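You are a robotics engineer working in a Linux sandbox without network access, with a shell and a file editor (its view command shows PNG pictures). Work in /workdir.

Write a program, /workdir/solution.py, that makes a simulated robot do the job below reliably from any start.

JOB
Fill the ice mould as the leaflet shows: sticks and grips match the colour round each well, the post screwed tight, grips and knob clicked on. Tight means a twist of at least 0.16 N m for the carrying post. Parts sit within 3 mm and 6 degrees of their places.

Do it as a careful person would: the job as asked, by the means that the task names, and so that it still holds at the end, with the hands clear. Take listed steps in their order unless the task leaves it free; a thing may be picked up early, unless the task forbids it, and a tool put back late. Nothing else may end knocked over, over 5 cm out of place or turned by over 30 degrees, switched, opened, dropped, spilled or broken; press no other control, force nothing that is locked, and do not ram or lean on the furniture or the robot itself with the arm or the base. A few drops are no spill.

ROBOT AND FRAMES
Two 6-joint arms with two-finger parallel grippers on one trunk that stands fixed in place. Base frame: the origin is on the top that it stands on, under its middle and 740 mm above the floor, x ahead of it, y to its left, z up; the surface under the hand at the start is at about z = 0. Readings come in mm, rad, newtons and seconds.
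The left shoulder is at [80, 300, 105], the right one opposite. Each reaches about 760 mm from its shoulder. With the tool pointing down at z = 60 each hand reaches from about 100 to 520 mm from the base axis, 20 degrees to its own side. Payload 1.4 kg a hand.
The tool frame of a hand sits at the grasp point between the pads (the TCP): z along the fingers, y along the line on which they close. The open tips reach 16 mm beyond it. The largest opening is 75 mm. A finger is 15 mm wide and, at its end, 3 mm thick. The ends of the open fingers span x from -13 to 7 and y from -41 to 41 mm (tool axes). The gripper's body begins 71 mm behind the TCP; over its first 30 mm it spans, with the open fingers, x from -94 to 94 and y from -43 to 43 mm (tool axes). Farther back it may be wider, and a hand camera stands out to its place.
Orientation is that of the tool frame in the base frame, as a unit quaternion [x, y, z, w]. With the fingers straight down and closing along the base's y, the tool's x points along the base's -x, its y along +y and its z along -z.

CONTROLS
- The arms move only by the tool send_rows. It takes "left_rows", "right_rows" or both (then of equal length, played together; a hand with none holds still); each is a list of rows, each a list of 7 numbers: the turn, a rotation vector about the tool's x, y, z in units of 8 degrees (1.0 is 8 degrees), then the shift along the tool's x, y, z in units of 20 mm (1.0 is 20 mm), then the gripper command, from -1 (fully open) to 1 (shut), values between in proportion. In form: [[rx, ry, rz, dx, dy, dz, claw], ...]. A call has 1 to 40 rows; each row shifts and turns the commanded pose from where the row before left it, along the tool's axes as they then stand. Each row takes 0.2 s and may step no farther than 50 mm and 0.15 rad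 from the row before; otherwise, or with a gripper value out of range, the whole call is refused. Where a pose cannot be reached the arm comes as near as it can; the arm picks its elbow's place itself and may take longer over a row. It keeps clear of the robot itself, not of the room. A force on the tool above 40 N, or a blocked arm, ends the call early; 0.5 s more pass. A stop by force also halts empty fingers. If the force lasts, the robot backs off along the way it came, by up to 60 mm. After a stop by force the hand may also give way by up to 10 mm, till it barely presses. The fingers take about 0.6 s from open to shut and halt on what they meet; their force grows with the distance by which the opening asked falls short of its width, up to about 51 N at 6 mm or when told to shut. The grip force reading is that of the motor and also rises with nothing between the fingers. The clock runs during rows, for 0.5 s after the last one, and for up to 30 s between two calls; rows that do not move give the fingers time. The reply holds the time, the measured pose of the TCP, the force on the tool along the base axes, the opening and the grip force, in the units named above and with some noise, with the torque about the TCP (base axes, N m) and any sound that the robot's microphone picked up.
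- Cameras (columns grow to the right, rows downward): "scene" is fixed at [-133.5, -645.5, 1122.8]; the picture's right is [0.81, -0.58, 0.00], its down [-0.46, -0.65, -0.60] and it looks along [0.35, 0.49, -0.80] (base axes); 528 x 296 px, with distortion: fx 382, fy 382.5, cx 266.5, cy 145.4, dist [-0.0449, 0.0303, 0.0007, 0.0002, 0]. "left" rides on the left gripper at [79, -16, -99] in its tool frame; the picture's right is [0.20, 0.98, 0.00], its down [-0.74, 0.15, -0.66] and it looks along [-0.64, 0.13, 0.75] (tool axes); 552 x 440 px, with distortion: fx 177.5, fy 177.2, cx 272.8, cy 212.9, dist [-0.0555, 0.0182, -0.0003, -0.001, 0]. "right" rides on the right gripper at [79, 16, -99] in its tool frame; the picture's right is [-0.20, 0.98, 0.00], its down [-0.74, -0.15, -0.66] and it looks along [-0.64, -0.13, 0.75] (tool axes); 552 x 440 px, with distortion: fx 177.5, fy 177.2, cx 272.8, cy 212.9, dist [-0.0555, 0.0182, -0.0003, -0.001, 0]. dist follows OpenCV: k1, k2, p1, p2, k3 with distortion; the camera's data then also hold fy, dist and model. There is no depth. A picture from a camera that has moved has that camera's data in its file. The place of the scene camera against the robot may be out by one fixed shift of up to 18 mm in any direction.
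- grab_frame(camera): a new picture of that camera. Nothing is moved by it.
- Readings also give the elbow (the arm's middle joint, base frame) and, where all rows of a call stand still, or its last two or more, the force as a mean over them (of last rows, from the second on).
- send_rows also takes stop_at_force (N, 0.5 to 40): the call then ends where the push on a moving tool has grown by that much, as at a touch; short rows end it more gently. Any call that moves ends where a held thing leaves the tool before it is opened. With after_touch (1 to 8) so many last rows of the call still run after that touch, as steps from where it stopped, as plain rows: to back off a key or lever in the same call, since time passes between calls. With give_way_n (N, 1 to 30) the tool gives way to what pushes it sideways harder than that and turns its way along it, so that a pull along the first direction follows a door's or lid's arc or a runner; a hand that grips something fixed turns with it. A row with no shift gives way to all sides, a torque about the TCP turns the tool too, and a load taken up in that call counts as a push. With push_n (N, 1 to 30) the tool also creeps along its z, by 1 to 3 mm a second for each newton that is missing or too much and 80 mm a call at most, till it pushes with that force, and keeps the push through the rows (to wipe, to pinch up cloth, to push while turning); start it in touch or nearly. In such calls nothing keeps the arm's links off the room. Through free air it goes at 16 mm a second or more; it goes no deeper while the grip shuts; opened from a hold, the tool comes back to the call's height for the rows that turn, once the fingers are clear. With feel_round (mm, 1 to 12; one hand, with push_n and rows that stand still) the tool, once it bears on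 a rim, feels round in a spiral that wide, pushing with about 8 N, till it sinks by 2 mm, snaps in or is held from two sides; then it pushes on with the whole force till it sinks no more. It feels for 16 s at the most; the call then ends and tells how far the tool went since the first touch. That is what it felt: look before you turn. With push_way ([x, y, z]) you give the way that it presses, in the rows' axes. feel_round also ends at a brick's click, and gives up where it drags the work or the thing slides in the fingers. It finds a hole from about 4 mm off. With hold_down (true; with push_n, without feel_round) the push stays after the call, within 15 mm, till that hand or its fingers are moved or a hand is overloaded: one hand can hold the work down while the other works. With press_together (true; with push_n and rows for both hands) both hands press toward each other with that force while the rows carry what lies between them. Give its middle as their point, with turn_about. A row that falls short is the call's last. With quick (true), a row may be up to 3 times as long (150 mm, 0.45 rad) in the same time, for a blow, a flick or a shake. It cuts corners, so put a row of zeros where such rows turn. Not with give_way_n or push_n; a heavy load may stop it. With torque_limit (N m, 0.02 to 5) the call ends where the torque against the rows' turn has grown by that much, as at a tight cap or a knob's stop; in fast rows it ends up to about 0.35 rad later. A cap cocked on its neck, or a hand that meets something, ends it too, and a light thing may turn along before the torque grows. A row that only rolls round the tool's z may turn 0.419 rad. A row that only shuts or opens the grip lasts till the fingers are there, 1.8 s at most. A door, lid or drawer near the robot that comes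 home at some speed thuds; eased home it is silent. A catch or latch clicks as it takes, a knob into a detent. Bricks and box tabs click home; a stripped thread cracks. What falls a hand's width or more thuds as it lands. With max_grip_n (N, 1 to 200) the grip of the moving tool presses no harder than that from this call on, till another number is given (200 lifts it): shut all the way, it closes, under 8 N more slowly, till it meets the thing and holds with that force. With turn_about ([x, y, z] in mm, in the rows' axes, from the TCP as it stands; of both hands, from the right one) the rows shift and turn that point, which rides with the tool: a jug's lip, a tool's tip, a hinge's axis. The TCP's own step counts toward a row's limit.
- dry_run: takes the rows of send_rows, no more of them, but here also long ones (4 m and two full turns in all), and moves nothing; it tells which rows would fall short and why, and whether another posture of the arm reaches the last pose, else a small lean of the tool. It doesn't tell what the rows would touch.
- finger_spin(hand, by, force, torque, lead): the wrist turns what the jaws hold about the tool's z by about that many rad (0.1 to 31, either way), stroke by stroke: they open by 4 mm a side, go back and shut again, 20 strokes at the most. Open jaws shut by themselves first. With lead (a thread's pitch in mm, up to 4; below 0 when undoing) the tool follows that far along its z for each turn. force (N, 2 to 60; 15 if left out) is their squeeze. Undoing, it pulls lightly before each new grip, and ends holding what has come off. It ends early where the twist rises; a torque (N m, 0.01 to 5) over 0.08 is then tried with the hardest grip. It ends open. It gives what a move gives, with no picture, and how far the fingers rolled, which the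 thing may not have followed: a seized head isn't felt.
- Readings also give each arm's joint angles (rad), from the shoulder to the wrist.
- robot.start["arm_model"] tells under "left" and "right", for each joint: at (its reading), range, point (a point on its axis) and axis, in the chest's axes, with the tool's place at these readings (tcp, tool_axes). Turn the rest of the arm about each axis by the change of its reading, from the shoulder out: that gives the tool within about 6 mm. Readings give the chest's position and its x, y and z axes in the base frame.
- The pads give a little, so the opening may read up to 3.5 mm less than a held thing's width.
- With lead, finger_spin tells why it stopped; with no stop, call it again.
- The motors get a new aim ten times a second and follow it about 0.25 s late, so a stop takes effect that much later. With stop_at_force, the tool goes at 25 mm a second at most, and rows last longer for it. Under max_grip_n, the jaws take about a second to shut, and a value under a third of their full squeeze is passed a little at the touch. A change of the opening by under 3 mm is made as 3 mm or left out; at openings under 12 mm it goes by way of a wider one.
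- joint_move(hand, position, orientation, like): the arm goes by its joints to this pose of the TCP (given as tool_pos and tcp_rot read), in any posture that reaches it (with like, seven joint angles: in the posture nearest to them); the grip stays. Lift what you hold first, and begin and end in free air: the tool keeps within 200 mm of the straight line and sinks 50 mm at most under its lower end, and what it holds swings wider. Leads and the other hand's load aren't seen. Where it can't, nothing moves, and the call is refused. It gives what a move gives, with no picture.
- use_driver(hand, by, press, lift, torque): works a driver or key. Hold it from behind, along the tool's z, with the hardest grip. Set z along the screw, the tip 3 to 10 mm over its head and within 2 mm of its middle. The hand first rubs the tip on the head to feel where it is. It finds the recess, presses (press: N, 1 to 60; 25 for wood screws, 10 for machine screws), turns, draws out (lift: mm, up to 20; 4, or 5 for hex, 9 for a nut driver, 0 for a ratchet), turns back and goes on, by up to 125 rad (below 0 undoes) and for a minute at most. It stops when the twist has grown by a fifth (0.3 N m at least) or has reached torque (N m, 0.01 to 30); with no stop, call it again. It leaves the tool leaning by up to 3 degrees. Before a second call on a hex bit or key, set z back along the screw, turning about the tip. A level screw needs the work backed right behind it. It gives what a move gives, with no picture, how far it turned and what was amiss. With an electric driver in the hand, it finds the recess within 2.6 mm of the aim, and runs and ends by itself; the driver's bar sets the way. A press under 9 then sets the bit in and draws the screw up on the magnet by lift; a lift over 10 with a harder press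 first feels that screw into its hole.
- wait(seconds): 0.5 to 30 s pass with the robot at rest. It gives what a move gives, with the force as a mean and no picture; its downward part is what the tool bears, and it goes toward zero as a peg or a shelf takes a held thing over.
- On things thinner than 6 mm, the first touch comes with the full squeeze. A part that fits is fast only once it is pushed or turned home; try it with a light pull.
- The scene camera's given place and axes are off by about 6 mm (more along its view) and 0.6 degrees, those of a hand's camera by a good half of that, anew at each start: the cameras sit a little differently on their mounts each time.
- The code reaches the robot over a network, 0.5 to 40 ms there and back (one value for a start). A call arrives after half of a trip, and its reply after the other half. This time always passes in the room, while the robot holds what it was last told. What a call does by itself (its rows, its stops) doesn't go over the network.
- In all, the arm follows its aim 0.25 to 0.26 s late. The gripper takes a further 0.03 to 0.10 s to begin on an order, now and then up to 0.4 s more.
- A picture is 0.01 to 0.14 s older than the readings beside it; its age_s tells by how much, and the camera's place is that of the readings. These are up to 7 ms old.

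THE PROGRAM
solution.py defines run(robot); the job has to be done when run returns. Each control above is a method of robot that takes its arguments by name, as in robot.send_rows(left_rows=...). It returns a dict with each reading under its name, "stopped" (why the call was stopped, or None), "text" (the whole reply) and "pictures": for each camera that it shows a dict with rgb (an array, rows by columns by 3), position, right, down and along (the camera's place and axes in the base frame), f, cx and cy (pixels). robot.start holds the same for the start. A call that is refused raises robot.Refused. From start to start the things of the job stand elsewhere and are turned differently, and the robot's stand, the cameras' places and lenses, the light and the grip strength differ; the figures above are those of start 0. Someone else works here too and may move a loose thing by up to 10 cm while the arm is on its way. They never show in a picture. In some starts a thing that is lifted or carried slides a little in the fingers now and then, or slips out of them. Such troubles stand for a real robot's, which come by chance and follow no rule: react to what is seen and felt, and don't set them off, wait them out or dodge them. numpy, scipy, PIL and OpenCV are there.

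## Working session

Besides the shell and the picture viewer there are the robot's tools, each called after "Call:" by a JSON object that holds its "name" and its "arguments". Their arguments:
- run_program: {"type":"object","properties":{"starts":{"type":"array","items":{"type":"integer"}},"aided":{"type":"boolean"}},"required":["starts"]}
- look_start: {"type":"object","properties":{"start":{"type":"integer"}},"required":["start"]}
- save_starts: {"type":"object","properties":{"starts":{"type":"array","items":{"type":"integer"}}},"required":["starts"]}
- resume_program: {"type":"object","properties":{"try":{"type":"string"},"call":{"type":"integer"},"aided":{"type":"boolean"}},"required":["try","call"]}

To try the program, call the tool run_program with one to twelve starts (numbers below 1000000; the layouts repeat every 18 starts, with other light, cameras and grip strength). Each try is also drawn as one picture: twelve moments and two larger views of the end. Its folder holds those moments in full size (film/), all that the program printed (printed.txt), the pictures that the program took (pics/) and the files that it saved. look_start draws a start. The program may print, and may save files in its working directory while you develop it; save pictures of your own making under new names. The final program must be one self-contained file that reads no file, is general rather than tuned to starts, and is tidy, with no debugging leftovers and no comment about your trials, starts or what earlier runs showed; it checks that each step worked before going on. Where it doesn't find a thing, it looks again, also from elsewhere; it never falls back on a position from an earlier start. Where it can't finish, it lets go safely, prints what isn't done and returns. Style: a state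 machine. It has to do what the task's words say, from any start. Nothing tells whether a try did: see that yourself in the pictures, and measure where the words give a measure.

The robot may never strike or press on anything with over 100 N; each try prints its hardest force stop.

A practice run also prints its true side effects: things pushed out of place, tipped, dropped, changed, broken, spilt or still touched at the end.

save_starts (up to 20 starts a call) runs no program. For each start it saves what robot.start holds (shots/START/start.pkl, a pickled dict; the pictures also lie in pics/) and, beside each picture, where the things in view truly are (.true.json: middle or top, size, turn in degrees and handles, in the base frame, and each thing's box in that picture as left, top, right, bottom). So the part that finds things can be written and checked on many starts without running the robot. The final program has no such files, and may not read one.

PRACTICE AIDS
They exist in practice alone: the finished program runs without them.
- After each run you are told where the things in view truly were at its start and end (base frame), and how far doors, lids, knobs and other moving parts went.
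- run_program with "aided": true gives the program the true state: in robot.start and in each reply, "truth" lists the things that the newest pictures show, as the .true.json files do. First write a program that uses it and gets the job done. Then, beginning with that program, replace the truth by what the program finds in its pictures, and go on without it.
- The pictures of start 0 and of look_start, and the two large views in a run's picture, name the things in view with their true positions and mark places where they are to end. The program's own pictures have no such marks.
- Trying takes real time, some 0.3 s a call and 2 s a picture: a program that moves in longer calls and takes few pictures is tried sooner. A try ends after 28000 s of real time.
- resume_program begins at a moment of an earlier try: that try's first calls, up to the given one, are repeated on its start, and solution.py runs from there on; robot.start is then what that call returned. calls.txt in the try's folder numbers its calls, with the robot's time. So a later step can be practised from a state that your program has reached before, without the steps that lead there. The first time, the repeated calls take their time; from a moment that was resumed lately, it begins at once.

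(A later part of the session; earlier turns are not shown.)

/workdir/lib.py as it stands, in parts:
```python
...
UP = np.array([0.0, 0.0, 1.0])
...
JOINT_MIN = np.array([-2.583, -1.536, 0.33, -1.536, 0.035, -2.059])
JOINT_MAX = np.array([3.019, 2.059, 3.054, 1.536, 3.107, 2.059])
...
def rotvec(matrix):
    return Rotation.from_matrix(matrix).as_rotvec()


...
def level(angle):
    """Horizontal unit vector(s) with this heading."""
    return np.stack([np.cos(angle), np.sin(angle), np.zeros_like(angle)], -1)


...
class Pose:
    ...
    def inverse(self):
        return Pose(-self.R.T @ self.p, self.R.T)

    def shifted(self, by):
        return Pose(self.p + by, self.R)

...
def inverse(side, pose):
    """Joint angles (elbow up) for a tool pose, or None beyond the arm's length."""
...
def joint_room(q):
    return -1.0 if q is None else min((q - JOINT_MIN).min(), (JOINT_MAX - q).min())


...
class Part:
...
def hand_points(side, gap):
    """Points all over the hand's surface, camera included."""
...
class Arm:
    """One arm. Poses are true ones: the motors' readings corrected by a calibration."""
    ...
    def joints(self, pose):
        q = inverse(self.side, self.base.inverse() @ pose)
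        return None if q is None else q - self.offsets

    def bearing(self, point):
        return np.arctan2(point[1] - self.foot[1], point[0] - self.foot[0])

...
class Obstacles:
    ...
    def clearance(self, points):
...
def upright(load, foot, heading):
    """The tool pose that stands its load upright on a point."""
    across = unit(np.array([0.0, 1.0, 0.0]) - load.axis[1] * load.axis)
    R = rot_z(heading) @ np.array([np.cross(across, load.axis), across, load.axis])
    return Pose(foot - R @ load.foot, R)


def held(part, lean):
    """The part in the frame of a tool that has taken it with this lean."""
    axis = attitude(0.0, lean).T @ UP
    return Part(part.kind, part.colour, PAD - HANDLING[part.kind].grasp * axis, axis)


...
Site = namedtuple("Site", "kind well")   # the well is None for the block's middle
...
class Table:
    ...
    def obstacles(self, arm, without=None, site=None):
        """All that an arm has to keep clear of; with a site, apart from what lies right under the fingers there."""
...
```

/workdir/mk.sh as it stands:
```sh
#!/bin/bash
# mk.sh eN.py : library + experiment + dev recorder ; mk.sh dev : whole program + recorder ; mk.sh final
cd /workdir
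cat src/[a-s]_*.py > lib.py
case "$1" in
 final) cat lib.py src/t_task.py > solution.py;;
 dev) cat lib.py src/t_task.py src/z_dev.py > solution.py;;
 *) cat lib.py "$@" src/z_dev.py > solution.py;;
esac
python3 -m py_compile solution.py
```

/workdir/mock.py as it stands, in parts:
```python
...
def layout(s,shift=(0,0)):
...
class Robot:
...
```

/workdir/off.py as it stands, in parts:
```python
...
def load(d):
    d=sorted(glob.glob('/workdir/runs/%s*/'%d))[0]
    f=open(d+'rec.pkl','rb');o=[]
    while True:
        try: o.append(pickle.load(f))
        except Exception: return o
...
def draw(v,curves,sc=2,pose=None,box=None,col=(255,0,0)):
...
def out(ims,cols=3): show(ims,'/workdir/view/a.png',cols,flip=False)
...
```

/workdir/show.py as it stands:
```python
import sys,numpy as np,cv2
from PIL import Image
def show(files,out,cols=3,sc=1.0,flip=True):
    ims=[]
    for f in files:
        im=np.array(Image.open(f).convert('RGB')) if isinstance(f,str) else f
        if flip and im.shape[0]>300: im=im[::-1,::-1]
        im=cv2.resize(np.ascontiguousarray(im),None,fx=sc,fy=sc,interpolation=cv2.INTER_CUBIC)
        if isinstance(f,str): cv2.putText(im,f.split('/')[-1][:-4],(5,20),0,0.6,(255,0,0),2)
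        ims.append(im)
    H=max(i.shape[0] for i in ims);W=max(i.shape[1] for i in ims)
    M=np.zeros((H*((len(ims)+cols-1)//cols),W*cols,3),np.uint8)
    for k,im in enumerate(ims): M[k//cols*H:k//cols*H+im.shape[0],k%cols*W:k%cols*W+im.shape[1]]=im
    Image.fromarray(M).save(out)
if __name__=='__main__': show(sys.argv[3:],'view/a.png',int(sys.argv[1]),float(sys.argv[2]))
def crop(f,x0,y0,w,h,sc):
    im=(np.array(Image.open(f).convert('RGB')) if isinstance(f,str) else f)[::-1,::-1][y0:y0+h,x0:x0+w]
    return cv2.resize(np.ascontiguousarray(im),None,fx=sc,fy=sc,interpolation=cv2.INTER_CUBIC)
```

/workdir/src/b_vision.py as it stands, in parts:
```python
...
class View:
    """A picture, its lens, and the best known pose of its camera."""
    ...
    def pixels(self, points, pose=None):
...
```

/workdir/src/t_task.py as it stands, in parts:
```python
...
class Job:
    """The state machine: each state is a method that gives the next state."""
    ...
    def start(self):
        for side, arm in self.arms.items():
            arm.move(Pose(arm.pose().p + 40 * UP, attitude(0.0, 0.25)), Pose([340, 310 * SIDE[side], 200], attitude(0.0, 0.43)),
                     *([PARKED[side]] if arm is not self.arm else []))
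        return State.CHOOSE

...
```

```bash
cd /workdir && export OMP_NUM_THREADS=1 OPENBLAS_NUM_THREADS=1; (python3 mock.py 1 2 3 4 5 6 7 8 2,60,-58 14,0,-60 8,20,-50 > /tmp/a.txt 2>&1 &  python3 mock.py 9 10 11 12 13 14 15 16 17 1,-80,0 2,-70,-30 > /tmp/b.txt 2>&1; wait); grep -v "is filled" /tmp/a.txt /tmp/b.txt -h
```

```text
1 (0, 0) sim 649 cpu 14 calls 256 pics 153 minvis [(97, 'stick', 5), (101, 'stick', 5)] 
    poRNone:18/21 tuL5:16/13 tuL4:17/13 tuL0:15/13 tuL3:16/25 tuL1:17/25 tuL2:-4/1 stL5:18/21 stL4:18/21 stL0:18/21 stL3:18/21 stL1:18/21 stL2:18/21 grR0:13/17 grR1:17/21 grR5:17/21 grR2:9/1 grR4:17/21 grR3:17/21 knRNone:17/21
   TROUBLE CARRY no clear way for the right arm
   TROUBLE CHOOSE no clear way for the left arm
   TROUBLE CHOOSE no clear way for the left arm
   TROUBLE CHOOSE no clear way for the left arm
FINISH: no clear way for the left arm
Not done: the purple grip isn't on; the orange grip isn't on; the green grip isn't on; the purple grip isn't on; the orange grip isn't on; the green grip isn't on; the knob isn't on
2 (0, 0) sim 458 cpu 41 calls 190 pics 102 minvis [(103, 'stick', 4), (109, 'stick', 4)] 
    poRNone:18/21 tuR4:17/25 tuR5:17/13 tuL3:10/45 tuL0:14/29 tuL2:12/21 tuL1:17/25 stL4:11/45 stL5:13/33 stL3:15/21 stL0:17/21 stL2:18/17 stL1:17/13
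   TROUBLE CARRY no clear way for the left arm
3 (0, 0) sim 617 cpu 18 calls 267 pics 152 minvis [(91, 'stick', 5), (91, 'grip', 0)] 
    poRNone:18/21 tuL5:15/17 tuL4:17/13 tuL0:17/13 tuL3:16/9 tuL1:15/9 tuL2:17/25 stL5:17/21 stL4:16/17 stL0:16/17 stL3:17/13 stL1:17/13 stL2:17/13 grR0:15/25 grR1:15/21 grR5:16/17 grR2:17/17 grR4:18/13 grR3:18/13 knRNone:15/25
4 (0, 0) sim 619 cpu 11 calls 260 pics 152 minvis [(88, 'grip', 0), (91, 'grip', 0)] 
    poRNone:18/21 tuR5:17/13 tuL4:10/45 tuL0:12/33 tuL3:16/29 tuL1:17/25 tuL2:18/25 stR5:18/21 stL4:15/41 stL0:18/25 stL3:17/21 stL1:18/21 stL2:18/21 grR0:17/21 grR1:17/21 grR5:17/21 grR2:17/21 grR4:17/21 grR3:17/21 knRNone:17/21
5 (0, 0) sim 615 cpu 10 calls 266 pics 152 minvis [(89, 'stick', 5), (92, 'stick', 5)] 
    poRNone:18/21 tuL5:15/17 tuL4:15/13 tuL0:15/13 tuL3:17/25 tuL1:17/25 tuL2:18/25 stL5:16/21 stL4:17/21 stL0:18/21 stL3:18/21 stL1:18/21 stL2:18/21 grR0:17/21 grR1:17/21 grR5:17/21 grR2:17/21 grR4:17/21 grR3:17/21 knRNone:16/25
6 (0, 0) sim 605 cpu 17 calls 267 pics 153 minvis [(88, 'grip', 0), (91, 'grip', 0)] 
    poRNone:18/21 tuL5:17/13 tuL4:17/13 tuL0:16/13 tuL3:16/25 tuL1:17/25 tuL2:18/25 stL5:18/21 stL4:18/21 stL0:18/21 stL3:18/21 stL1:18/21 stL2:18/21 grR0:16/21 grR1:17/21 grR5:17/21 grR2:17/21 grR4:17/21 grR3:17/21 knRNone:16/25
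7 (0, 0) sim 600 cpu 7 calls 258 pics 152 minvis [(89, 'stick', 5), (90, 'stick', 5)] 
    poRNone:18/21 tuR5:16/13 tuL4:8/45 tuL0:16/33 tuL3:16/29 tuL1:17/25 tuL2:18/25 stL5:14/45 stL4:14/37 stL0:18/21 stL3:18/21 stL1:18/21 stL2:18/21 grR0:17/21 grR1:17/21 grR5:17/21 grR2:17/21 grR4:17/21 grR3:17/21 knRNone:17/21
8 (0, 0) sim 612 cpu 13 calls 261 pics 153 minvis [(95, 'grip', 0), (97, 'stick', 5)] 
    poRNone:18/21 tuR5:17/13 tuR4:17/25 tuL0:11/37 tuL3:16/33 tuL1:17/25 tuL2:18/25 stR5:18/21 stL4:8/45 stL0:17/33 stL3:17/29 stL1:18/21 stL2:18/21 grR0:17/21 grR5:17/21 grR1:17/21 grR4:17/21 grR2:17/21 grR3:17/21 knRNone:17/21
   TROUBLE CARRY no clear way for the right arm
2 (60, -58) sim 640 cpu 17 calls 258 pics 153 minvis [(109, 'grip', 3), (119, 'grip', 2)] 
    poRNone:18/21 tuR4:16/25 tuR5:18/13 tuL3:12/41 tuL0:14/37 tuL2:12/21 tuL1:15/25 stR4:18/13 stR5:18/13 stL3:15/37 stL0:16/33 stL2:17/25 stL1:17/25 grR0:14/5 grR5:18/13 grR1:18/13 grR4:18/13 grR2:18/13 grR3:18/13 knRNone:16/17
14 (0, -60) sim 619 cpu 6 calls 255 pics 151 minvis [(99, 'grip', 0), (100, 'stick', 5)] 
    poRNone:18/21 tuR5:16/13 tuR4:17/25 tuL0:14/41 tuL3:15/41 tuL1:18/25 tuL2:18/25 stR5:18/21 stR4:18/25 stL0:16/41 stL3:16/41 stL1:16/29 stL2:17/29 grR0:17/21 grR5:17/21 grR1:17/21 grR4:17/21 grR2:17/21 grR3:17/21 knRNone:17/21
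8 (20, -50) sim 623 cpu 12 calls 260 pics 152 minvis [(97, 'stick', 5), (98, 'stick', 0)] 
    poRNone:18/21 tuR5:17/13 tuR4:17/25 tuL0:14/45 tuL3:15/41 tuL1:16/25 tuL2:18/25 stR5:18/21 stR4:18/21 stL0:14/41 stL3:16/41 stL1:15/29 stL2:17/29 grR0:17/21 grR5:17/21 grR1:17/21 grR4:17/21 grR2:17/21 grR3:17/21 knRNone:17/21
9 (0, 0) sim 602 cpu 7 calls 254 pics 152 minvis [(89, 'grip', 0), (94, 'grip', 0)] 
    poRNone:18/21 tuL5:15/13 tuL4:15/13 tuL0:16/13 tuL3:16/25 tuL1:17/25 tuL2:18/25 stL5:18/21 stL4:18/21 stL0:18/21 stL3:18/21 stL1:18/21 stL2:18/21 grR0:17/21 grR1:17/21 grR5:17/21 grR2:17/21 grR4:17/21 grR3:17/21 knRNone:17/21
   TROUBLE CARRY no clear way for the left arm
10 (0, 0) sim 620 cpu 13 calls 263 pics 152 minvis [(99, 'stick', 5), (107, 'stick', 5)] 
    poRNone:18/21 tuL5:17/13 tuL4:17/13 tuL0:17/13 tuL3:17/13 tuL1:16/9 tuL2:17/25 stL5:16/13 stL4:17/13 stL0:18/13 stL3:17/13 stL1:17/13 stL2:17/13 grR0:17/17 grR1:17/17 grR5:18/13 grR2:18/13 grR4:18/13 grR3:18/13 knRNone:16/21
11 (0, 0) sim 611 cpu 5 calls 254 pics 152 minvis [(93, 'grip', 0), (95, 'grip', 0)] 
    poRNone:18/21 tuL4:14/17 tuL5:14/17 tuL3:16/29 tuL0:16/29 tuL2:18/25 tuL1:18/25 stL4:17/21 stL5:17/21 stL3:18/21 stL0:18/21 stL2:18/21 stL1:18/21 grR0:17/21 grR1:17/21 grR5:17/21 grR2:17/21 grR4:17/21 grR3:17/21 knRNone:17/21
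   TROUBLE CARRY no clear way for the left arm
12 (0, 0) sim 613 cpu 13 calls 263 pics 152 minvis [(93, 'stick', 5), (99, 'stick', 5)] 
    poRNone:18/21 tuL5:17/13 tuL4:16/13 tuL0:16/13 tuL3:16/25 tuL1:17/25 tuL2:18/25 stL5:18/21 stL4:18/21 stL0:18/21 stL3:18/21 stL1:18/13 stL2:17/13 grR0:17/17 grR1:17/17 grR5:18/13 grR2:18/13 grR4:18/13 grR3:18/13 knRNone:16/21
13 (0, 0) sim 602 cpu 9 calls 254 pics 152 minvis [(97, 'stick', 5), (100, 'stick', 5)] 
    poRNone:18/21 tuL5:17/13 tuL4:17/13 tuL0:15/13 tuL3:16/25 tuL1:17/25 tuL2:18/25 stL5:18/21 stL4:18/21 stL0:18/21 stL3:18/21 stL1:18/21 stL2:18/21 grR0:17/21 grR1:17/21 grR5:17/21 grR2:17/21 grR4:17/21 grR3:17/21 knRNone:17/21
14 (0, 0) sim 614 cpu 11 calls 256 pics 152 minvis [(95, 'grip', 0), (99, 'stick', 5)] 
    poRNone:18/21 tuR5:17/13 tuR4:17/25 tuL0:13/45 tuL3:16/33 tuL1:17/25 tuL2:18/25 stR5:18/21 stR4:18/25 stL0:17/33 stL3:16/29 stL1:18/21 stL2:18/21 grR0:17/21 grR5:17/21 grR1:17/21 grR4:17/21 grR2:17/21 grR3:17/21 knRNone:17/21
   TROUBLE CARRY no clear way for the left arm
15 (0, 0) sim 611 cpu 13 calls 255 pics 152 minvis [(98, 'stick', 5), (99, 'grip', 0)] 
    poRNone:18/21 tuL5:17/13 tuL4:17/13 tuL0:16/13 tuL3:16/25 tuL1:17/25 tuL2:18/25 stL5:18/21 stL4:18/21 stL0:18/21 stL3:18/21 stL1:17/13 stL2:17/13 grR0:15/21 grR1:16/21 grR5:17/17 grR2:17/13 grR4:18/13 grR3:18/13 knRNone:15/25
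   TROUBLE CARRY no clear way for the left arm
16 (0, 0) sim 613 cpu 14 calls 267 pics 152 minvis [(91, 'stick', 5), (94, 'grip', 0)] 
    poRNone:18/21 tuL5:14/17 tuL4:15/13 tuL0:16/13 tuL3:15/9 tuL1:15/9 tuL2:17/25 stL5:17/25 stL4:16/21 stL0:17/21 stL3:18/13 stL1:18/13 stL2:18/13 grR0:15/25 grR1:15/25 grR5:17/17 grR2:17/17 grR4:18/13 grR3:18/13 knRNone:15/25
17 (0, 0) sim 600 cpu 5 calls 262 pics 152 minvis [(98, 'grip', 0), (99, 'stick', 5)] 
    poRNone:18/21 tuL5:17/13 tuL4:17/13 tuL0:16/13 tuL3:16/25 tuL1:17/25 tuL2:18/25 stL5:18/21 stL4:18/21 stL0:18/21 stL3:18/21 stL1:18/21 stL2:18/21 grR0:17/21 grR1:17/21 grR5:17/21 grR2:17/21 grR4:17/21 grR3:17/21 knRNone:16/21
1 (-80, 0) sim 648 cpu 17 calls 257 pics 155 minvis [(93, 'grip', 4), (98, 'stick', 5)] 
    poRNone:18/21 tuL4:16/13 tuL5:17/13 tuL3:16/13 tuL0:16/25 tuL2:16/25 tuL1:-4/1 stL4:18/21 stL5:18/21 stL3:18/21 stL0:18/21 stL2:18/21 stL1:18/21 grR1:17/21 grR0:13/17 grR2:17/21 grR5:9/1 grR3:17/21 grR4:17/21 knRNone:17/21
   TROUBLE CHOOSE no clear way for the left arm
   TROUBLE CHOOSE no clear way for the left arm
   TROUBLE CHOOSE no clear way for the left arm
   TROUBLE CHOOSE no clear way for the left arm
FINISH: no clear way for the left arm
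Not done: the tube isn't on; the tube isn't on; the tube isn't on; the tube isn't on; the purple stick isn't on; the orange stick isn't on; the green stick isn't on; the purple stick isn't on; the orange stick isn't on; the green stick isn't on; the purple grip isn't on; the orange grip isn't on; the green grip isn't on; the purple grip isn't on; the orange grip isn't on; the green grip isn't on; the knob isn't on
2 (-70, -30) sim 326 cpu 44 calls 135 pics 42 minvis [(193, 'tube', 4), (203, 'tube', 4)] 
    poRNone:16/21 tuR4:17/25 tuL5:12/41
```

```bash
cd /workdir && export OMP_NUM_THREADS=1 OPENBLAS_NUM_THREADS=1; cat > m1.py <<'E'
from mock import *
B,P=layout(1);R=Robot(1);job=Job(R);T=job.table;T.block=B;T.votes=np.tile(np.eye(3),(2,1));T.loose=[p for p in P if p.kind!='tube'];T.seen=[p.foot for p in P]
T.filled=[Site('tube',k) for k in range(6)]
a=job.arms['left'];p=Part('tube',None,[162,285,4]);ob=T.obstacles(a);H=hand_points('left',48)
for lean in np.arange(-.3,.6,.1):
    L=held(p,lean);row=[]
    for turn in np.arange(-2.2,2.3,.275):
        pose=upright(L,p.foot,a.bearing(p.foot)+turn);q=a.joints(pose);q2=a.joints(pose.shifted(40*UP))
        r=min(joint_room(q),joint_room(q2));j=int(np.argmin(np.minimum(q-JOINT_MIN,JOINT_MAX-q))) if q is not None else 9
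        row.append('%5.2f/%d/%3d'%(r,j,ob.clearance(pose(H))))
    print('%.1f'%lean,' '.join(row))
E
python3 m1.py; ls runs/008_start2/film; python3 show.py 2 1.0 runs/008_start2/film/*0[13].png 2>/dev/null || ls runs/008_start2/film
```

```text
-0.3  0.07/3/-29  0.11/3/-16  0.13/3/-10  0.14/3/ -3  0.15/3/ -9  0.15/3/-23  0.14/3/-33  0.14/3/-35  0.14/3/-29  0.14/3/-19  0.14/3/-11  0.15/3/-18  0.15/3/-18  0.14/3/-18  0.13/3/-18  0.11/3/-18  0.07/3/-29
-0.2  0.07/3/-29  0.11/3/-15  0.14/3/-10  0.15/3/ -5  0.16/3/ -6  0.17/3/-26  0.17/3/-41  0.17/3/-46  0.17/3/-42  0.17/3/-27  0.17/3/ -9  0.17/3/ -9  0.16/3/ -9  0.15/3/ -9  0.14/3/-10  0.11/3/-15  0.07/3/-29
-0.1  0.07/3/-29  0.11/3/-16  0.14/3/-10  0.16/3/ -8  0.18/3/ -1  0.19/3/-24  0.20/3/-46  0.20/3/-59  0.20/3/-53  0.20/3/-32  0.20/3/-11  0.19/3/  0  0.18/3/ -1  0.16/3/ -8  0.14/3/-10  0.11/3/-16  0.07/3/-29
0.0  0.06/3/-29  0.10/3/-15  0.14/3/-10  0.17/3/-10  0.19/3/ -6  0.21/3/-19  0.22/3/-47  0.23/3/-59  0.23/3/-58  0.23/3/-37  0.22/3/-11  0.21/3/  2  0.19/3/ -6  0.17/3/-10  0.14/3/-10  0.10/3/-15  0.06/3/-29
0.1  0.04/5/-29  0.08/3/-16  0.12/3/-10  0.16/3/-11  0.20/3/-10  0.22/3/-15  0.24/3/-42  0.25/3/-59  0.26/3/-62  0.25/3/-37  0.24/3/ -9  0.22/3/ -6  0.20/3/-10  0.16/3/-11  0.12/3/-10  0.08/3/-16  0.04/5/-29
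0.2 -0.09/5/-29  0.05/5/-16  0.10/3/ -9  0.15/3/-11  0.19/3/-14  0.23/3/-15  0.26/3/-38  0.28/3/-61  0.28/3/-60  0.28/3/-33  0.26/3/ -9  0.23/3/-15  0.19/3/-14  0.15/3/-11  0.10/3/ -9  0.05/5/-16 -0.09/5/-29
0.3 -0.24/5/-29  0.01/5/-16  0.06/3/-10  0.12/3/-11  0.17/3/-17  0.23/3/-22  0.27/3/-31  0.29/3/-58  0.30/2/-60  0.29/3/-33  0.27/3/-19  0.23/3/-22  0.17/3/-17  0.12/3/-11  0.06/3/-10  0.01/5/-16 -0.24/5/-29
0.4 -0.37/5/-26 -0.14/5/-16  0.02/5/-10  0.07/3/-11  0.14/3/-19  0.21/3/-28  0.26/3/-28  0.30/2/-56  0.32/2/-59  0.30/2/-40  0.26/3/-28  0.21/3/-28  0.14/3/-19  0.07/3/-11  0.02/5/-10 -0.14/5/-16 -0.37/5/-26
0.5 -0.48/5/-22 -0.28/5/-17 -0.06/5/-17  0.02/3/-17  0.09/3/-20  0.16/3/-31  0.24/3/-37  0.30/2/-53  0.33/2/-61  0.30/2/-47  0.24/3/-37  0.16/3/-31  0.09/3/-20  0.02/3/-11 -0.06/5/-10 -0.28/5/-16 -0.48/5/-22
00_0s.png
01_5s.png
02_18s.png
03_24s.png
04_38s.png
05_44s.png
06_56s.png
07_63s.png
08_76s.png
09_83s.png
10_94s.png
11_97s.png
00_0s.png
01_5s.png
02_18s.png
03_24s.png
04_38s.png
05_44s.png
06_56s.png
07_63s.png
08_76s.png
09_83s.png
10_94s.png
11_97s.png
```

```bash
cd /workdir && cat > m2.py <<'E'
from off import *
import pickle
ims=[]
for s in (1,2):
    st=pickle.load(open(f'shots/{s}/start.pkl','rb'));p=st['pictures']['scene']
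    v=View.__new__(View);v.rgb=p['rgb'].astype(np.float32);v.focal=np.array([p['f'],p['fy']]);v.centre=np.array([p['cx'],p['cy']]);v.dist=np.array(p['dist']);v.pose=Pose(p['position'],np.array([p['right'],p['down'],p['along']]).T)
    for y in (-300,300):
        C=[np.array([60,y,z])+r*level(np.arange(24)*np.pi/12) for z,r in((0,50),(70,50),(140,50))]
        u=v.pixels(np.array([60.,y,90]));im=draw(v,C,sc=7,col=None,box=(*u,100,100))[::-1,::-1];ims.append(im.copy())
out(ims,2)
E
python3 m2.py; python3 -c "
from PIL import Image;print(Image.open('/workdir/runs/008_start2/film/11_97s.png').size)"
```

```text
(640, 400)
```

View /workdir/view/a.png

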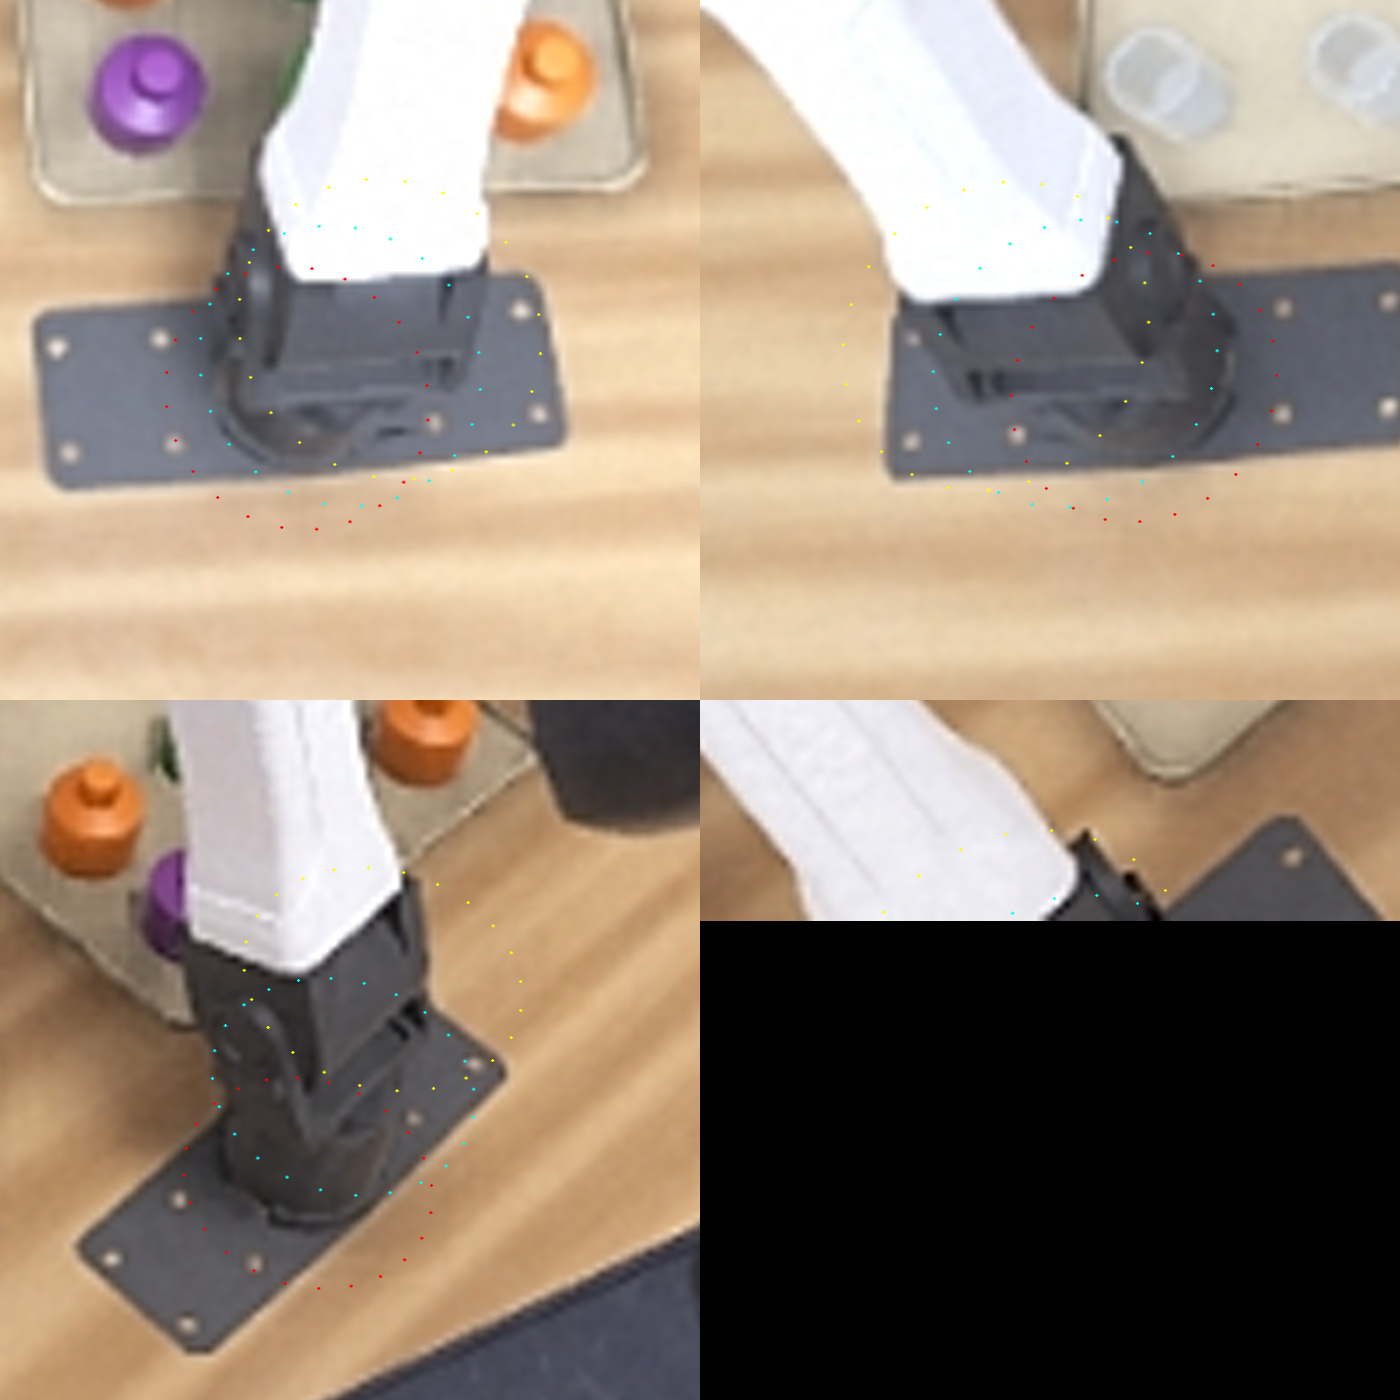

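```bash
cd /workdir && python3 show.py 3 1.0 $(for i in 1 2 4 5 6 7 8 9 10 11 12 13 14 15 17; do echo shots/$i/pics/000_scene.png; done) && cat > e13.py <<'E'
def run(robot):
    import pickle
    a=Arm(robot,'left');o=[]
    for r in (90,102,120,150):
      for lean in (0.,.2,.4):
        for z in (4,44):
          foot=a.foot+r*level(-.15)+z*UP;L=held(Part('tube',None,foot),lean)
          pose=a.command;rows=[];Q=[]
          for turn in np.arange(-1.8,1.81,.15):
            T=upright(L,foot,a.bearing(foot)+turn)
            if joint_room(a.joints(T))<.02: continue
            st=pose.inverse()@T;pose=T;rows.append([*(np.degrees(rotvec(st.R))/8).tolist(),*(st.p/20).tolist(),1-2*48/75]);Q.append(round(turn,2))
          t=robot.dry_run(left_rows=rows)['text'];o.append((r,lean,z,Q,t));print(r,lean,z,Q,t)
E
./mk.sh e13.py
```

```text
(no output)
```

View /workdir/view/a.png

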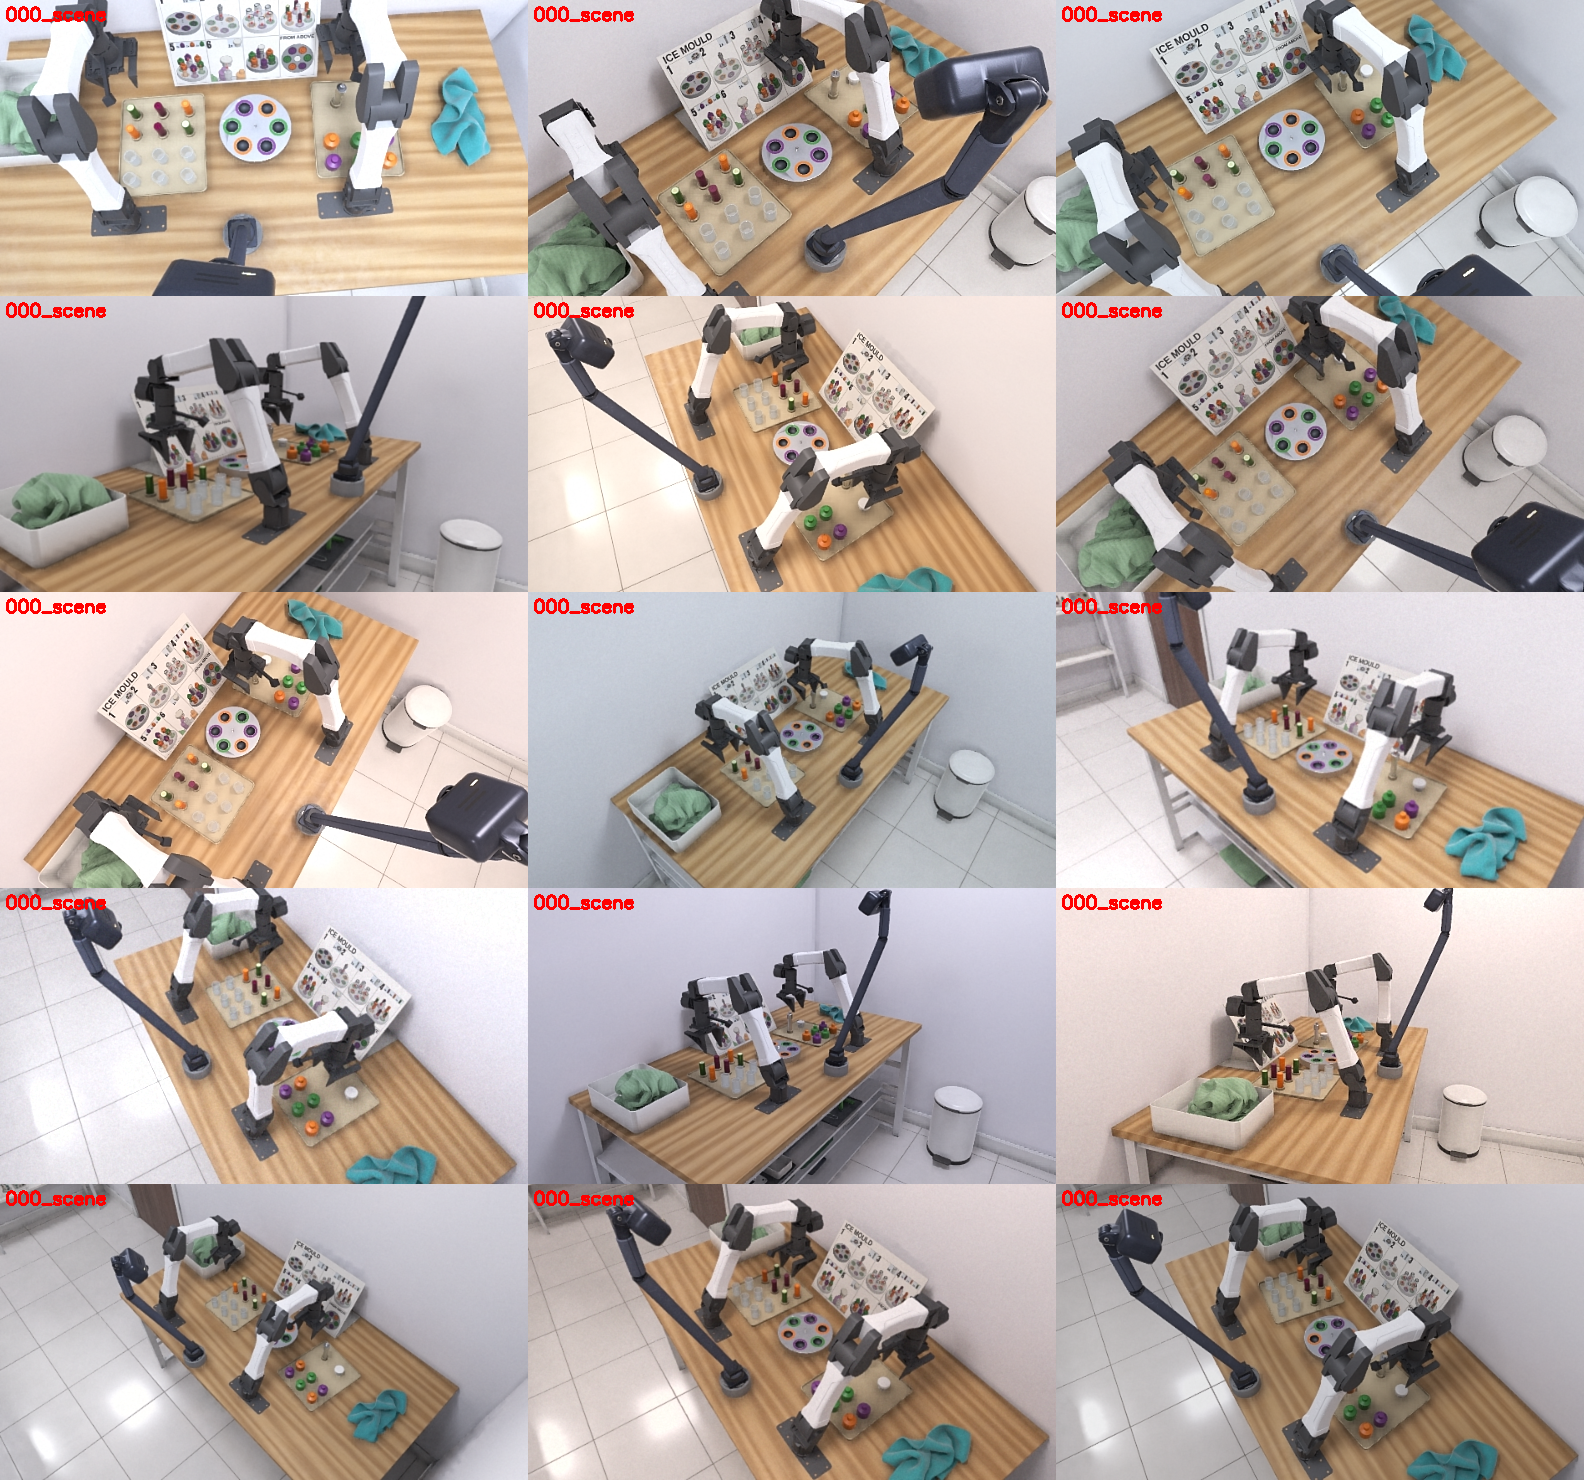

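Call:
{"name": "run_program", "arguments": {"starts": [1], "aided": true}}

```text
start 1: the program ran to its end; ended at 1 s after 24 calls; force stops 0; side effects: none; picture: runs/016_start1/film.png
truly, at the start (base frame, mm): freezer block middle [288.0, -51.0, 22.0], turned -96.0 degrees; mould tube middle [162.0, 285.0, 29.0], turned -90.0 degrees; cucumber stick middle [297.0, 135.0, 34.0], turned -90.0 degrees; mould tube middle [162.0, 210.0, 29.0], turned -90.0 degrees; carrot stick middle [297.0, 285.0, 34.0], turned -90.0 degrees; mould tube middle [162.0, 135.0, 29.0], turned -90.0 degrees; beetroot stick middle [357.0, 210.0, 34.0], turned -90.0 degrees; mould tube middle [222.0, 285.0, 29.0], turned -90.0 degrees; cucumber stick middle [357.0, 285.0, 34.0], turned -90.0 degrees; mould tube middle [222.0, 210.0, 29.0], turned -90.0 degrees; carrot stick middle [357.0, 135.0, 34.0], turned -90.0 degrees; mould tube middle [222.0, 135.0, 29.0], turned -90.0 degrees; beetroot stick middle [297.0, 210.0, 34.0], turned -90.0 degrees; carrying post middle [351.0, -287.0, 61.0], turned -93.0 degrees; carrying knob middle [346.0, -382.0, 20.0], turned -93.0 degrees; green grip middle [228.0, -331.0, 29.0], turned -93.0 degrees
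truly, at the end (base frame, mm): freezer block middle [288.0, -51.0, 22.0], turned -96.0 degrees; mould tube middle [162.0, 285.0, 29.0], turned -90.0 degrees; cucumber stick middle [297.0, 135.0, 34.0], turned -90.0 degrees; mould tube middle [162.0, 210.0, 29.0], turned -90.0 degrees; carrot stick middle [297.0, 285.0, 34.0], turned -90.0 degrees; mould tube middle [162.0, 135.0, 29.0], turned -90.0 degrees; beetroot stick middle [357.0, 210.0, 34.0], turned -90.0 degrees; mould tube middle [222.0, 285.0, 29.0], turned -90.0 degrees; cucumber stick middle [357.0, 285.0, 34.0], turned -90.0 degrees; mould tube middle [222.0, 210.0, 29.0], turned -90.0 degrees; carrot stick middle [357.0, 135.0, 34.0], turned -90.0 degrees; mould tube middle [222.0, 135.0, 29.0], turned -90.0 degrees; beetroot stick middle [297.0, 210.0, 34.0], turned -90.0 degrees; carrying post middle [351.0, -287.0, 61.0], turned -93.0 degrees; carrying knob middle [346.0, -382.0, 20.0], turned -93.0 degrees; green grip middle [228.0, -331.0, 29.0], turned -93.0 degrees
64(1.2), np.float64(1.35), np.float64(1.5), np.float64(1.65), np.float64(1.8)] left hand would fall short: row 10, 11, 12, 13, 14, 15, 16, 17, 18, 19, 20, 21, 22, 23, 24, 25 (row 10: the arm would meet the robot's body; short by 0.0 mm and 0.07 rad; another posture of the arm reaches the last pose)

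{'dry_run': (24, 24)} first 1
real 24 s, cpu 1 s, 24 calls
```

```bash
cd /workdir && sed 's/np.float64//g; s/[()]//g' runs/016_start1/log.txt | grep -v "^   #" | sed 's/\[\(-\?[0-9.]*\),.*\] /from \1 /' | cut -c1-260
```

```text
90 0.0 4 from -1.8 left hand would fall short: row 1, 2, 3, 4, 5, 6, 7, 8, 9, 10, 11, 12, 13, 14, 15, 16, 17, 18, 19, 20, 21, 22, 23, 24, 25 row 1: the arm would meet the robot's body; short by 39.0 mm and 0.297 rad; no clear posture reaches the last pose from
90 0.0 44 from -1.8 left hand would fall short: row 1, 2, 3, 4, 5, 6, 7, 8, 9, 10, 11, 12, 13, 14, 15, 16, 17, 18, 19, 20, 21, 22, 23, 24, 25 row 1: the arm would meet the robot's body; short by 27.0 mm and 0.209 rad; no clear posture reaches the last pose fro
90 0.2 4 from -1.8 left hand would fall short: row 1, 2, 3, 4, 5, 6, 7, 8, 9, 10, 11, 12, 13, 14, 15, 16, 17, 18, 19, 20, 21, 22, 23, 24, 25 row 1: the arm would meet the robot's body; short by 37.0 mm and 0.279 rad; no clear posture reaches the last pose from
90 0.2 44 from -1.8 left hand would fall short: row 1, 2, 3, 4, 5, 6, 7, 8, 9, 10, 11, 12, 13, 14, 15, 16, 17, 18, 19, 20, 21, 22, 23, 24, 25 row 1: the arm would meet the robot's body; short by 26.0 mm and 0.209 rad; no clear posture reaches the last pose fro
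90 0.4 4 from -1.65 left hand would fall short: row 1, 2, 3, 4, 5, 6, 7, 8, 9, 10, 11, 12, 13, 14, 15, 16, 17, 18, 19, 20, 21, 22, 23 row 1: the arm would meet the robot's body; short by 40.0 mm and 0.279 rad; no clear posture reaches the last pose from here
90 0.4 44 from -1.35 left hand would fall short: row 1, 2, 3, 4, 5, 6, 7, 8, 9, 10, 11, 12, 13, 14, 15, 16, 17, 18, 19 row 1: the arm would meet the robot's body; short by 31.0 mm and 0.192 rad; no clear posture reaches the last pose from here
102 0.0 4 from -1.8 rad about the base axes
102 0.0 44 from -1.8 left hand would fall short: row 1, 2, 3, 4, 5, 6, 7, 8, 9, 10, 11, 12, 13, 14, 15, 16, 17, 18, 19, 20, 21, 22, 23, 24, 25 row 1: the arm would meet the robot's body; short by 16.0 mm and 0.14 rad; no clear posture reaches the last pose fro
102 0.2 4 from -1.8 left hand would fall short: row 1, 2, 3, 4, 5, 6, 7, 8, 9, 10, 11, 12, 13, 14, 15, 16, 17, 18, 19, 20, 21, 22, 23, 24, 25 row 1: the arm would meet the robot's body; short by 26.0 mm and 0.209 rad; no clear posture reaches the last pose fro
102 0.2 44 from -1.8 left hand would fall short: row 1, 2, 3, 4, 5, 6, 7, 8, 9, 10, 11, 12, 13, 14, 15, 16, 17, 18, 19, 20, 21, 22, 23, 24, 25 row 1: the arm would meet the robot's body; short by 15.0 mm and 0.122 rad; no clear posture reaches the last pose fr
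102 0.4 4 from -1.65 rad about the base axes
102 0.4 44 from -1.5 left hand would fall short: row 1, 2, 3, 4, 5, 6, 7, 8, 9, 10, 11, 12, 13, 14, 15, 16, 17, 18, 19, 20, 21 row 1: the arm would meet the robot's body; short by 18.0 mm and 0.122 rad; no clear posture reaches the last pose from here
120 0.0 4 from -1.8 rad about the base axes
120 0.0 44 from -1.8 rad about the base axes
120 0.2 4 from -1.8 rad about the base axes
120 0.2 44 from -1.8 left hand would fall short: row 4, 5, 6, 7, 8, 9, 10, 11, 12, 13, 14, 15, 16, 17, 18, 19, 20, 21, 22, 23, 24, 25 row 4: the arm would meet the robot's body; short by 0.0 mm and 0.052 rad; another posture of the arm reaches the last pose
120 0.4 4 from -1.65 rad about the base axes
120 0.4 44 from -1.65 left hand would fall short: row 3, 4, 5, 6, 7, 8, 9, 10, 11, 12, 13, 14, 15, 16, 17, 18, 19, 20, 21, 22, 23 row 3: the arm would meet the robot's body; short by 1.0 mm and 0.14 rad; another posture of the arm reaches the last pose
150 0.0 4 from -1.8 left hand would fall short: row 11, 12, 13, 14, 15, 16, 17, 18, 19, 20, 21, 22, 23, 24, 25 row 11: the arm would meet the robot's body; short by 0.0 mm and 0.192 rad; another posture of the arm reaches the last pose
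150 0.0 44 from -1.8 every row is in reach
150 0.2 4 from -1.8 left hand would fall short: row 10, 11, 12, 13, 14, 15, 16, 17, 18, 19, 20, 21, 22, 23, 24, 25 row 10: the arm would meet the robot's body; short by 0.0 mm and 0.14 rad; another posture of the arm reaches the last pose
150 0.2 44 from -1.8 left hand would fall short: row 12, 13, 14, 15, 16, 17, 18, 19, 20, 21, 22, 23, 24, 25 row 12: the arm would meet the robot's body; short by 0.0 mm and 0.157 rad; another posture of the arm reaches the last pose
150 0.4 4 from -1.8 left hand would fall short: row 9, 10, 11, 12, 13, 14, 15, 16, 17, 18, 19, 20, 21, 22, 23, 24, 25 row 9: the arm would meet the robot's body; short by 0.0 mm and 0.07 rad; another posture of the arm reaches the last pose
150 0.4 44 from -1.8 left hand would fall short: row 10, 11, 12, 13, 14, 15, 16, 17, 18, 19, 20, 21, 22, 23, 24, 25 row 10: the arm would meet the robot's body; short by 0.0 mm and 0.07 rad; another posture of the arm reaches the last pose
```

```bash
cd /workdir && sed 's/np.float64//g; s/[()]//g' runs/016_start1/log.txt | grep -v "^   #" | grep "^102 0.0 4 \|^120 0.0 44\|^120 0.2 4 " | sed 's/\[-1.8,[^]]*\]//' | cut -c1-700; cat > e13.py <<'E'
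def run(robot):
    import pickle
    a=Arm(robot,'left');o=[]
    for lean in (-.2,0.,.2,.45):
      for z in (4,44):
        for turn in np.arange(-1.6,1.61,.2):
          foot=a.foot+70*level(-.15)+z*UP;L=held(Part('tube',None,foot),lean)
          pose=a.command;rows=[]
          for r in (260,70):
            T=upright(L,a.foot+r*level(-.15)+z*UP,-.15+turn)
            st=pose.inverse()@T;pose=T;rows.append([*(np.degrees(rotvec(st.R))/8).tolist(),*(st.p/20).tolist(),1-2*48/75])
          t=robot.dry_run(left_rows=rows)['text'];o.append((lean,z,turn,t))
    pickle.dump(o,open('dry.pkl','wb'))
E
./mk.sh e13.py
```

```text
102 0.0 4  left hand would fall short: row 1, 2, 3, 4, 5, 6, 7, 8, 9, 10, 11, 12, 13, 14, 15, 16, 17, 18, 19, 20, 21, 22, 23, 24, 25 row 1: the arm would meet the robot's body; short by 29.0 mm and 0.227 rad; no clear posture reaches the last pose from here; it does with the tool turned by [-0.035, 0.524, 0.0] rad about the base axes
120 0.0 44  left hand would fall short: row 25 row 25: the arm would meet the robot's body; short by 0.0 mm and 0.07 rad; no clear posture reaches the last pose from here; it does with the tool turned by [-0.192, 0.175, 0.0] rad about the base axes
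120 0.2 4  left hand would fall short: row 1, 2, 3, 4, 5, 6, 7, 8, 9, 10, 11, 12, 13, 14, 15, 16, 17, 18, 19, 20, 21, 22, 23, 24, 25 row 1: the arm would meet the robot's body; short by 11.0 mm and 0.087 rad; no clear posture reaches the last pose from here; it does with the tool turned by [-0.192, 0.175, 0.035] rad about the base axes
```

Call:
{"name": "run_program", "arguments": {"starts": [1]}}

```text
start 1: the program ran to its end; ended at 4 s after 136 calls; force stops 0; side effects: none; picture: runs/017_start1/film.png
truly, at the start (base frame, mm): freezer block middle [288.0, -51.0, 22.0], turned -96.0 degrees; mould tube middle [162.0, 285.0, 29.0], turned -90.0 degrees; cucumber stick middle [297.0, 135.0, 34.0], turned -90.0 degrees; mould tube middle [162.0, 210.0, 29.0], turned -90.0 degrees; carrot stick middle [297.0, 285.0, 34.0], turned -90.0 degrees; mould tube middle [162.0, 135.0, 29.0], turned -90.0 degrees; beetroot stick middle [357.0, 210.0, 34.0], turned -90.0 degrees; mould tube middle [222.0, 285.0, 29.0], turned -90.0 degrees; cucumber stick middle [357.0, 285.0, 34.0], turned -90.0 degrees; mould tube middle [222.0, 210.0, 29.0], turned -90.0 degrees; carrot stick middle [357.0, 135.0, 34.0], turned -90.0 degrees; mould tube middle [222.0, 135.0, 29.0], turned -90.0 degrees; beetroot stick middle [297.0, 210.0, 34.0], turned -90.0 degrees; carrying post middle [351.0, -287.0, 61.0], turned -93.0 degrees; carrying knob middle [346.0, -382.0, 20.0], turned -93.0 degrees; green grip middle [228.0, -331.0, 29.0], turned -93.0 degrees
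truly, at the end (base frame, mm): freezer block middle [288.0, -51.0, 22.0], turned -96.0 degrees; mould tube middle [162.0, 285.0, 29.0], turned -90.0 degrees; cucumber stick middle [297.0, 135.0, 34.0], turned -90.0 degrees; mould tube middle [162.0, 210.0, 29.0], turned -90.0 degrees; carrot stick middle [297.0, 285.0, 34.0], turned -90.0 degrees; mould tube middle [162.0, 135.0, 29.0], turned -90.0 degrees; beetroot stick middle [357.0, 210.0, 34.0], turned -90.0 degrees; mould tube middle [222.0, 285.0, 29.0], turned -90.0 degrees; cucumber stick middle [357.0, 285.0, 34.0], turned -90.0 degrees; mould tube middle [222.0, 210.0, 29.0], turned -90.0 degrees; carrot stick middle [357.0, 135.0, 34.0], turned -90.0 degrees; mould tube middle [222.0, 135.0, 29.0], turned -90.0 degrees; beetroot stick middle [297.0, 210.0, 34.0], turned -90.0 degrees; carrying post middle [351.0, -287.0, 61.0], turned -93.0 degrees; carrying knob middle [346.0, -382.0, 20.0], turned -93.0 degrees; green grip middle [228.0, -331.0, 29.0], turned -93.0 degrees
arm would meet the robot's body; short by 53.0 mm and 0.0 rad; no clear posture reaches the last pose from here)"]
   #136 dry_run: None ["left hand would fall short: row 2 (row 2: the arm would meet the robot's body; short by 48.0 mm and 0.0 rad; no clear posture reaches the last pose from here)"]

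{'dry_run': (136, 39)} first 1
real 39 s, cpu 1 s, 136 calls
```

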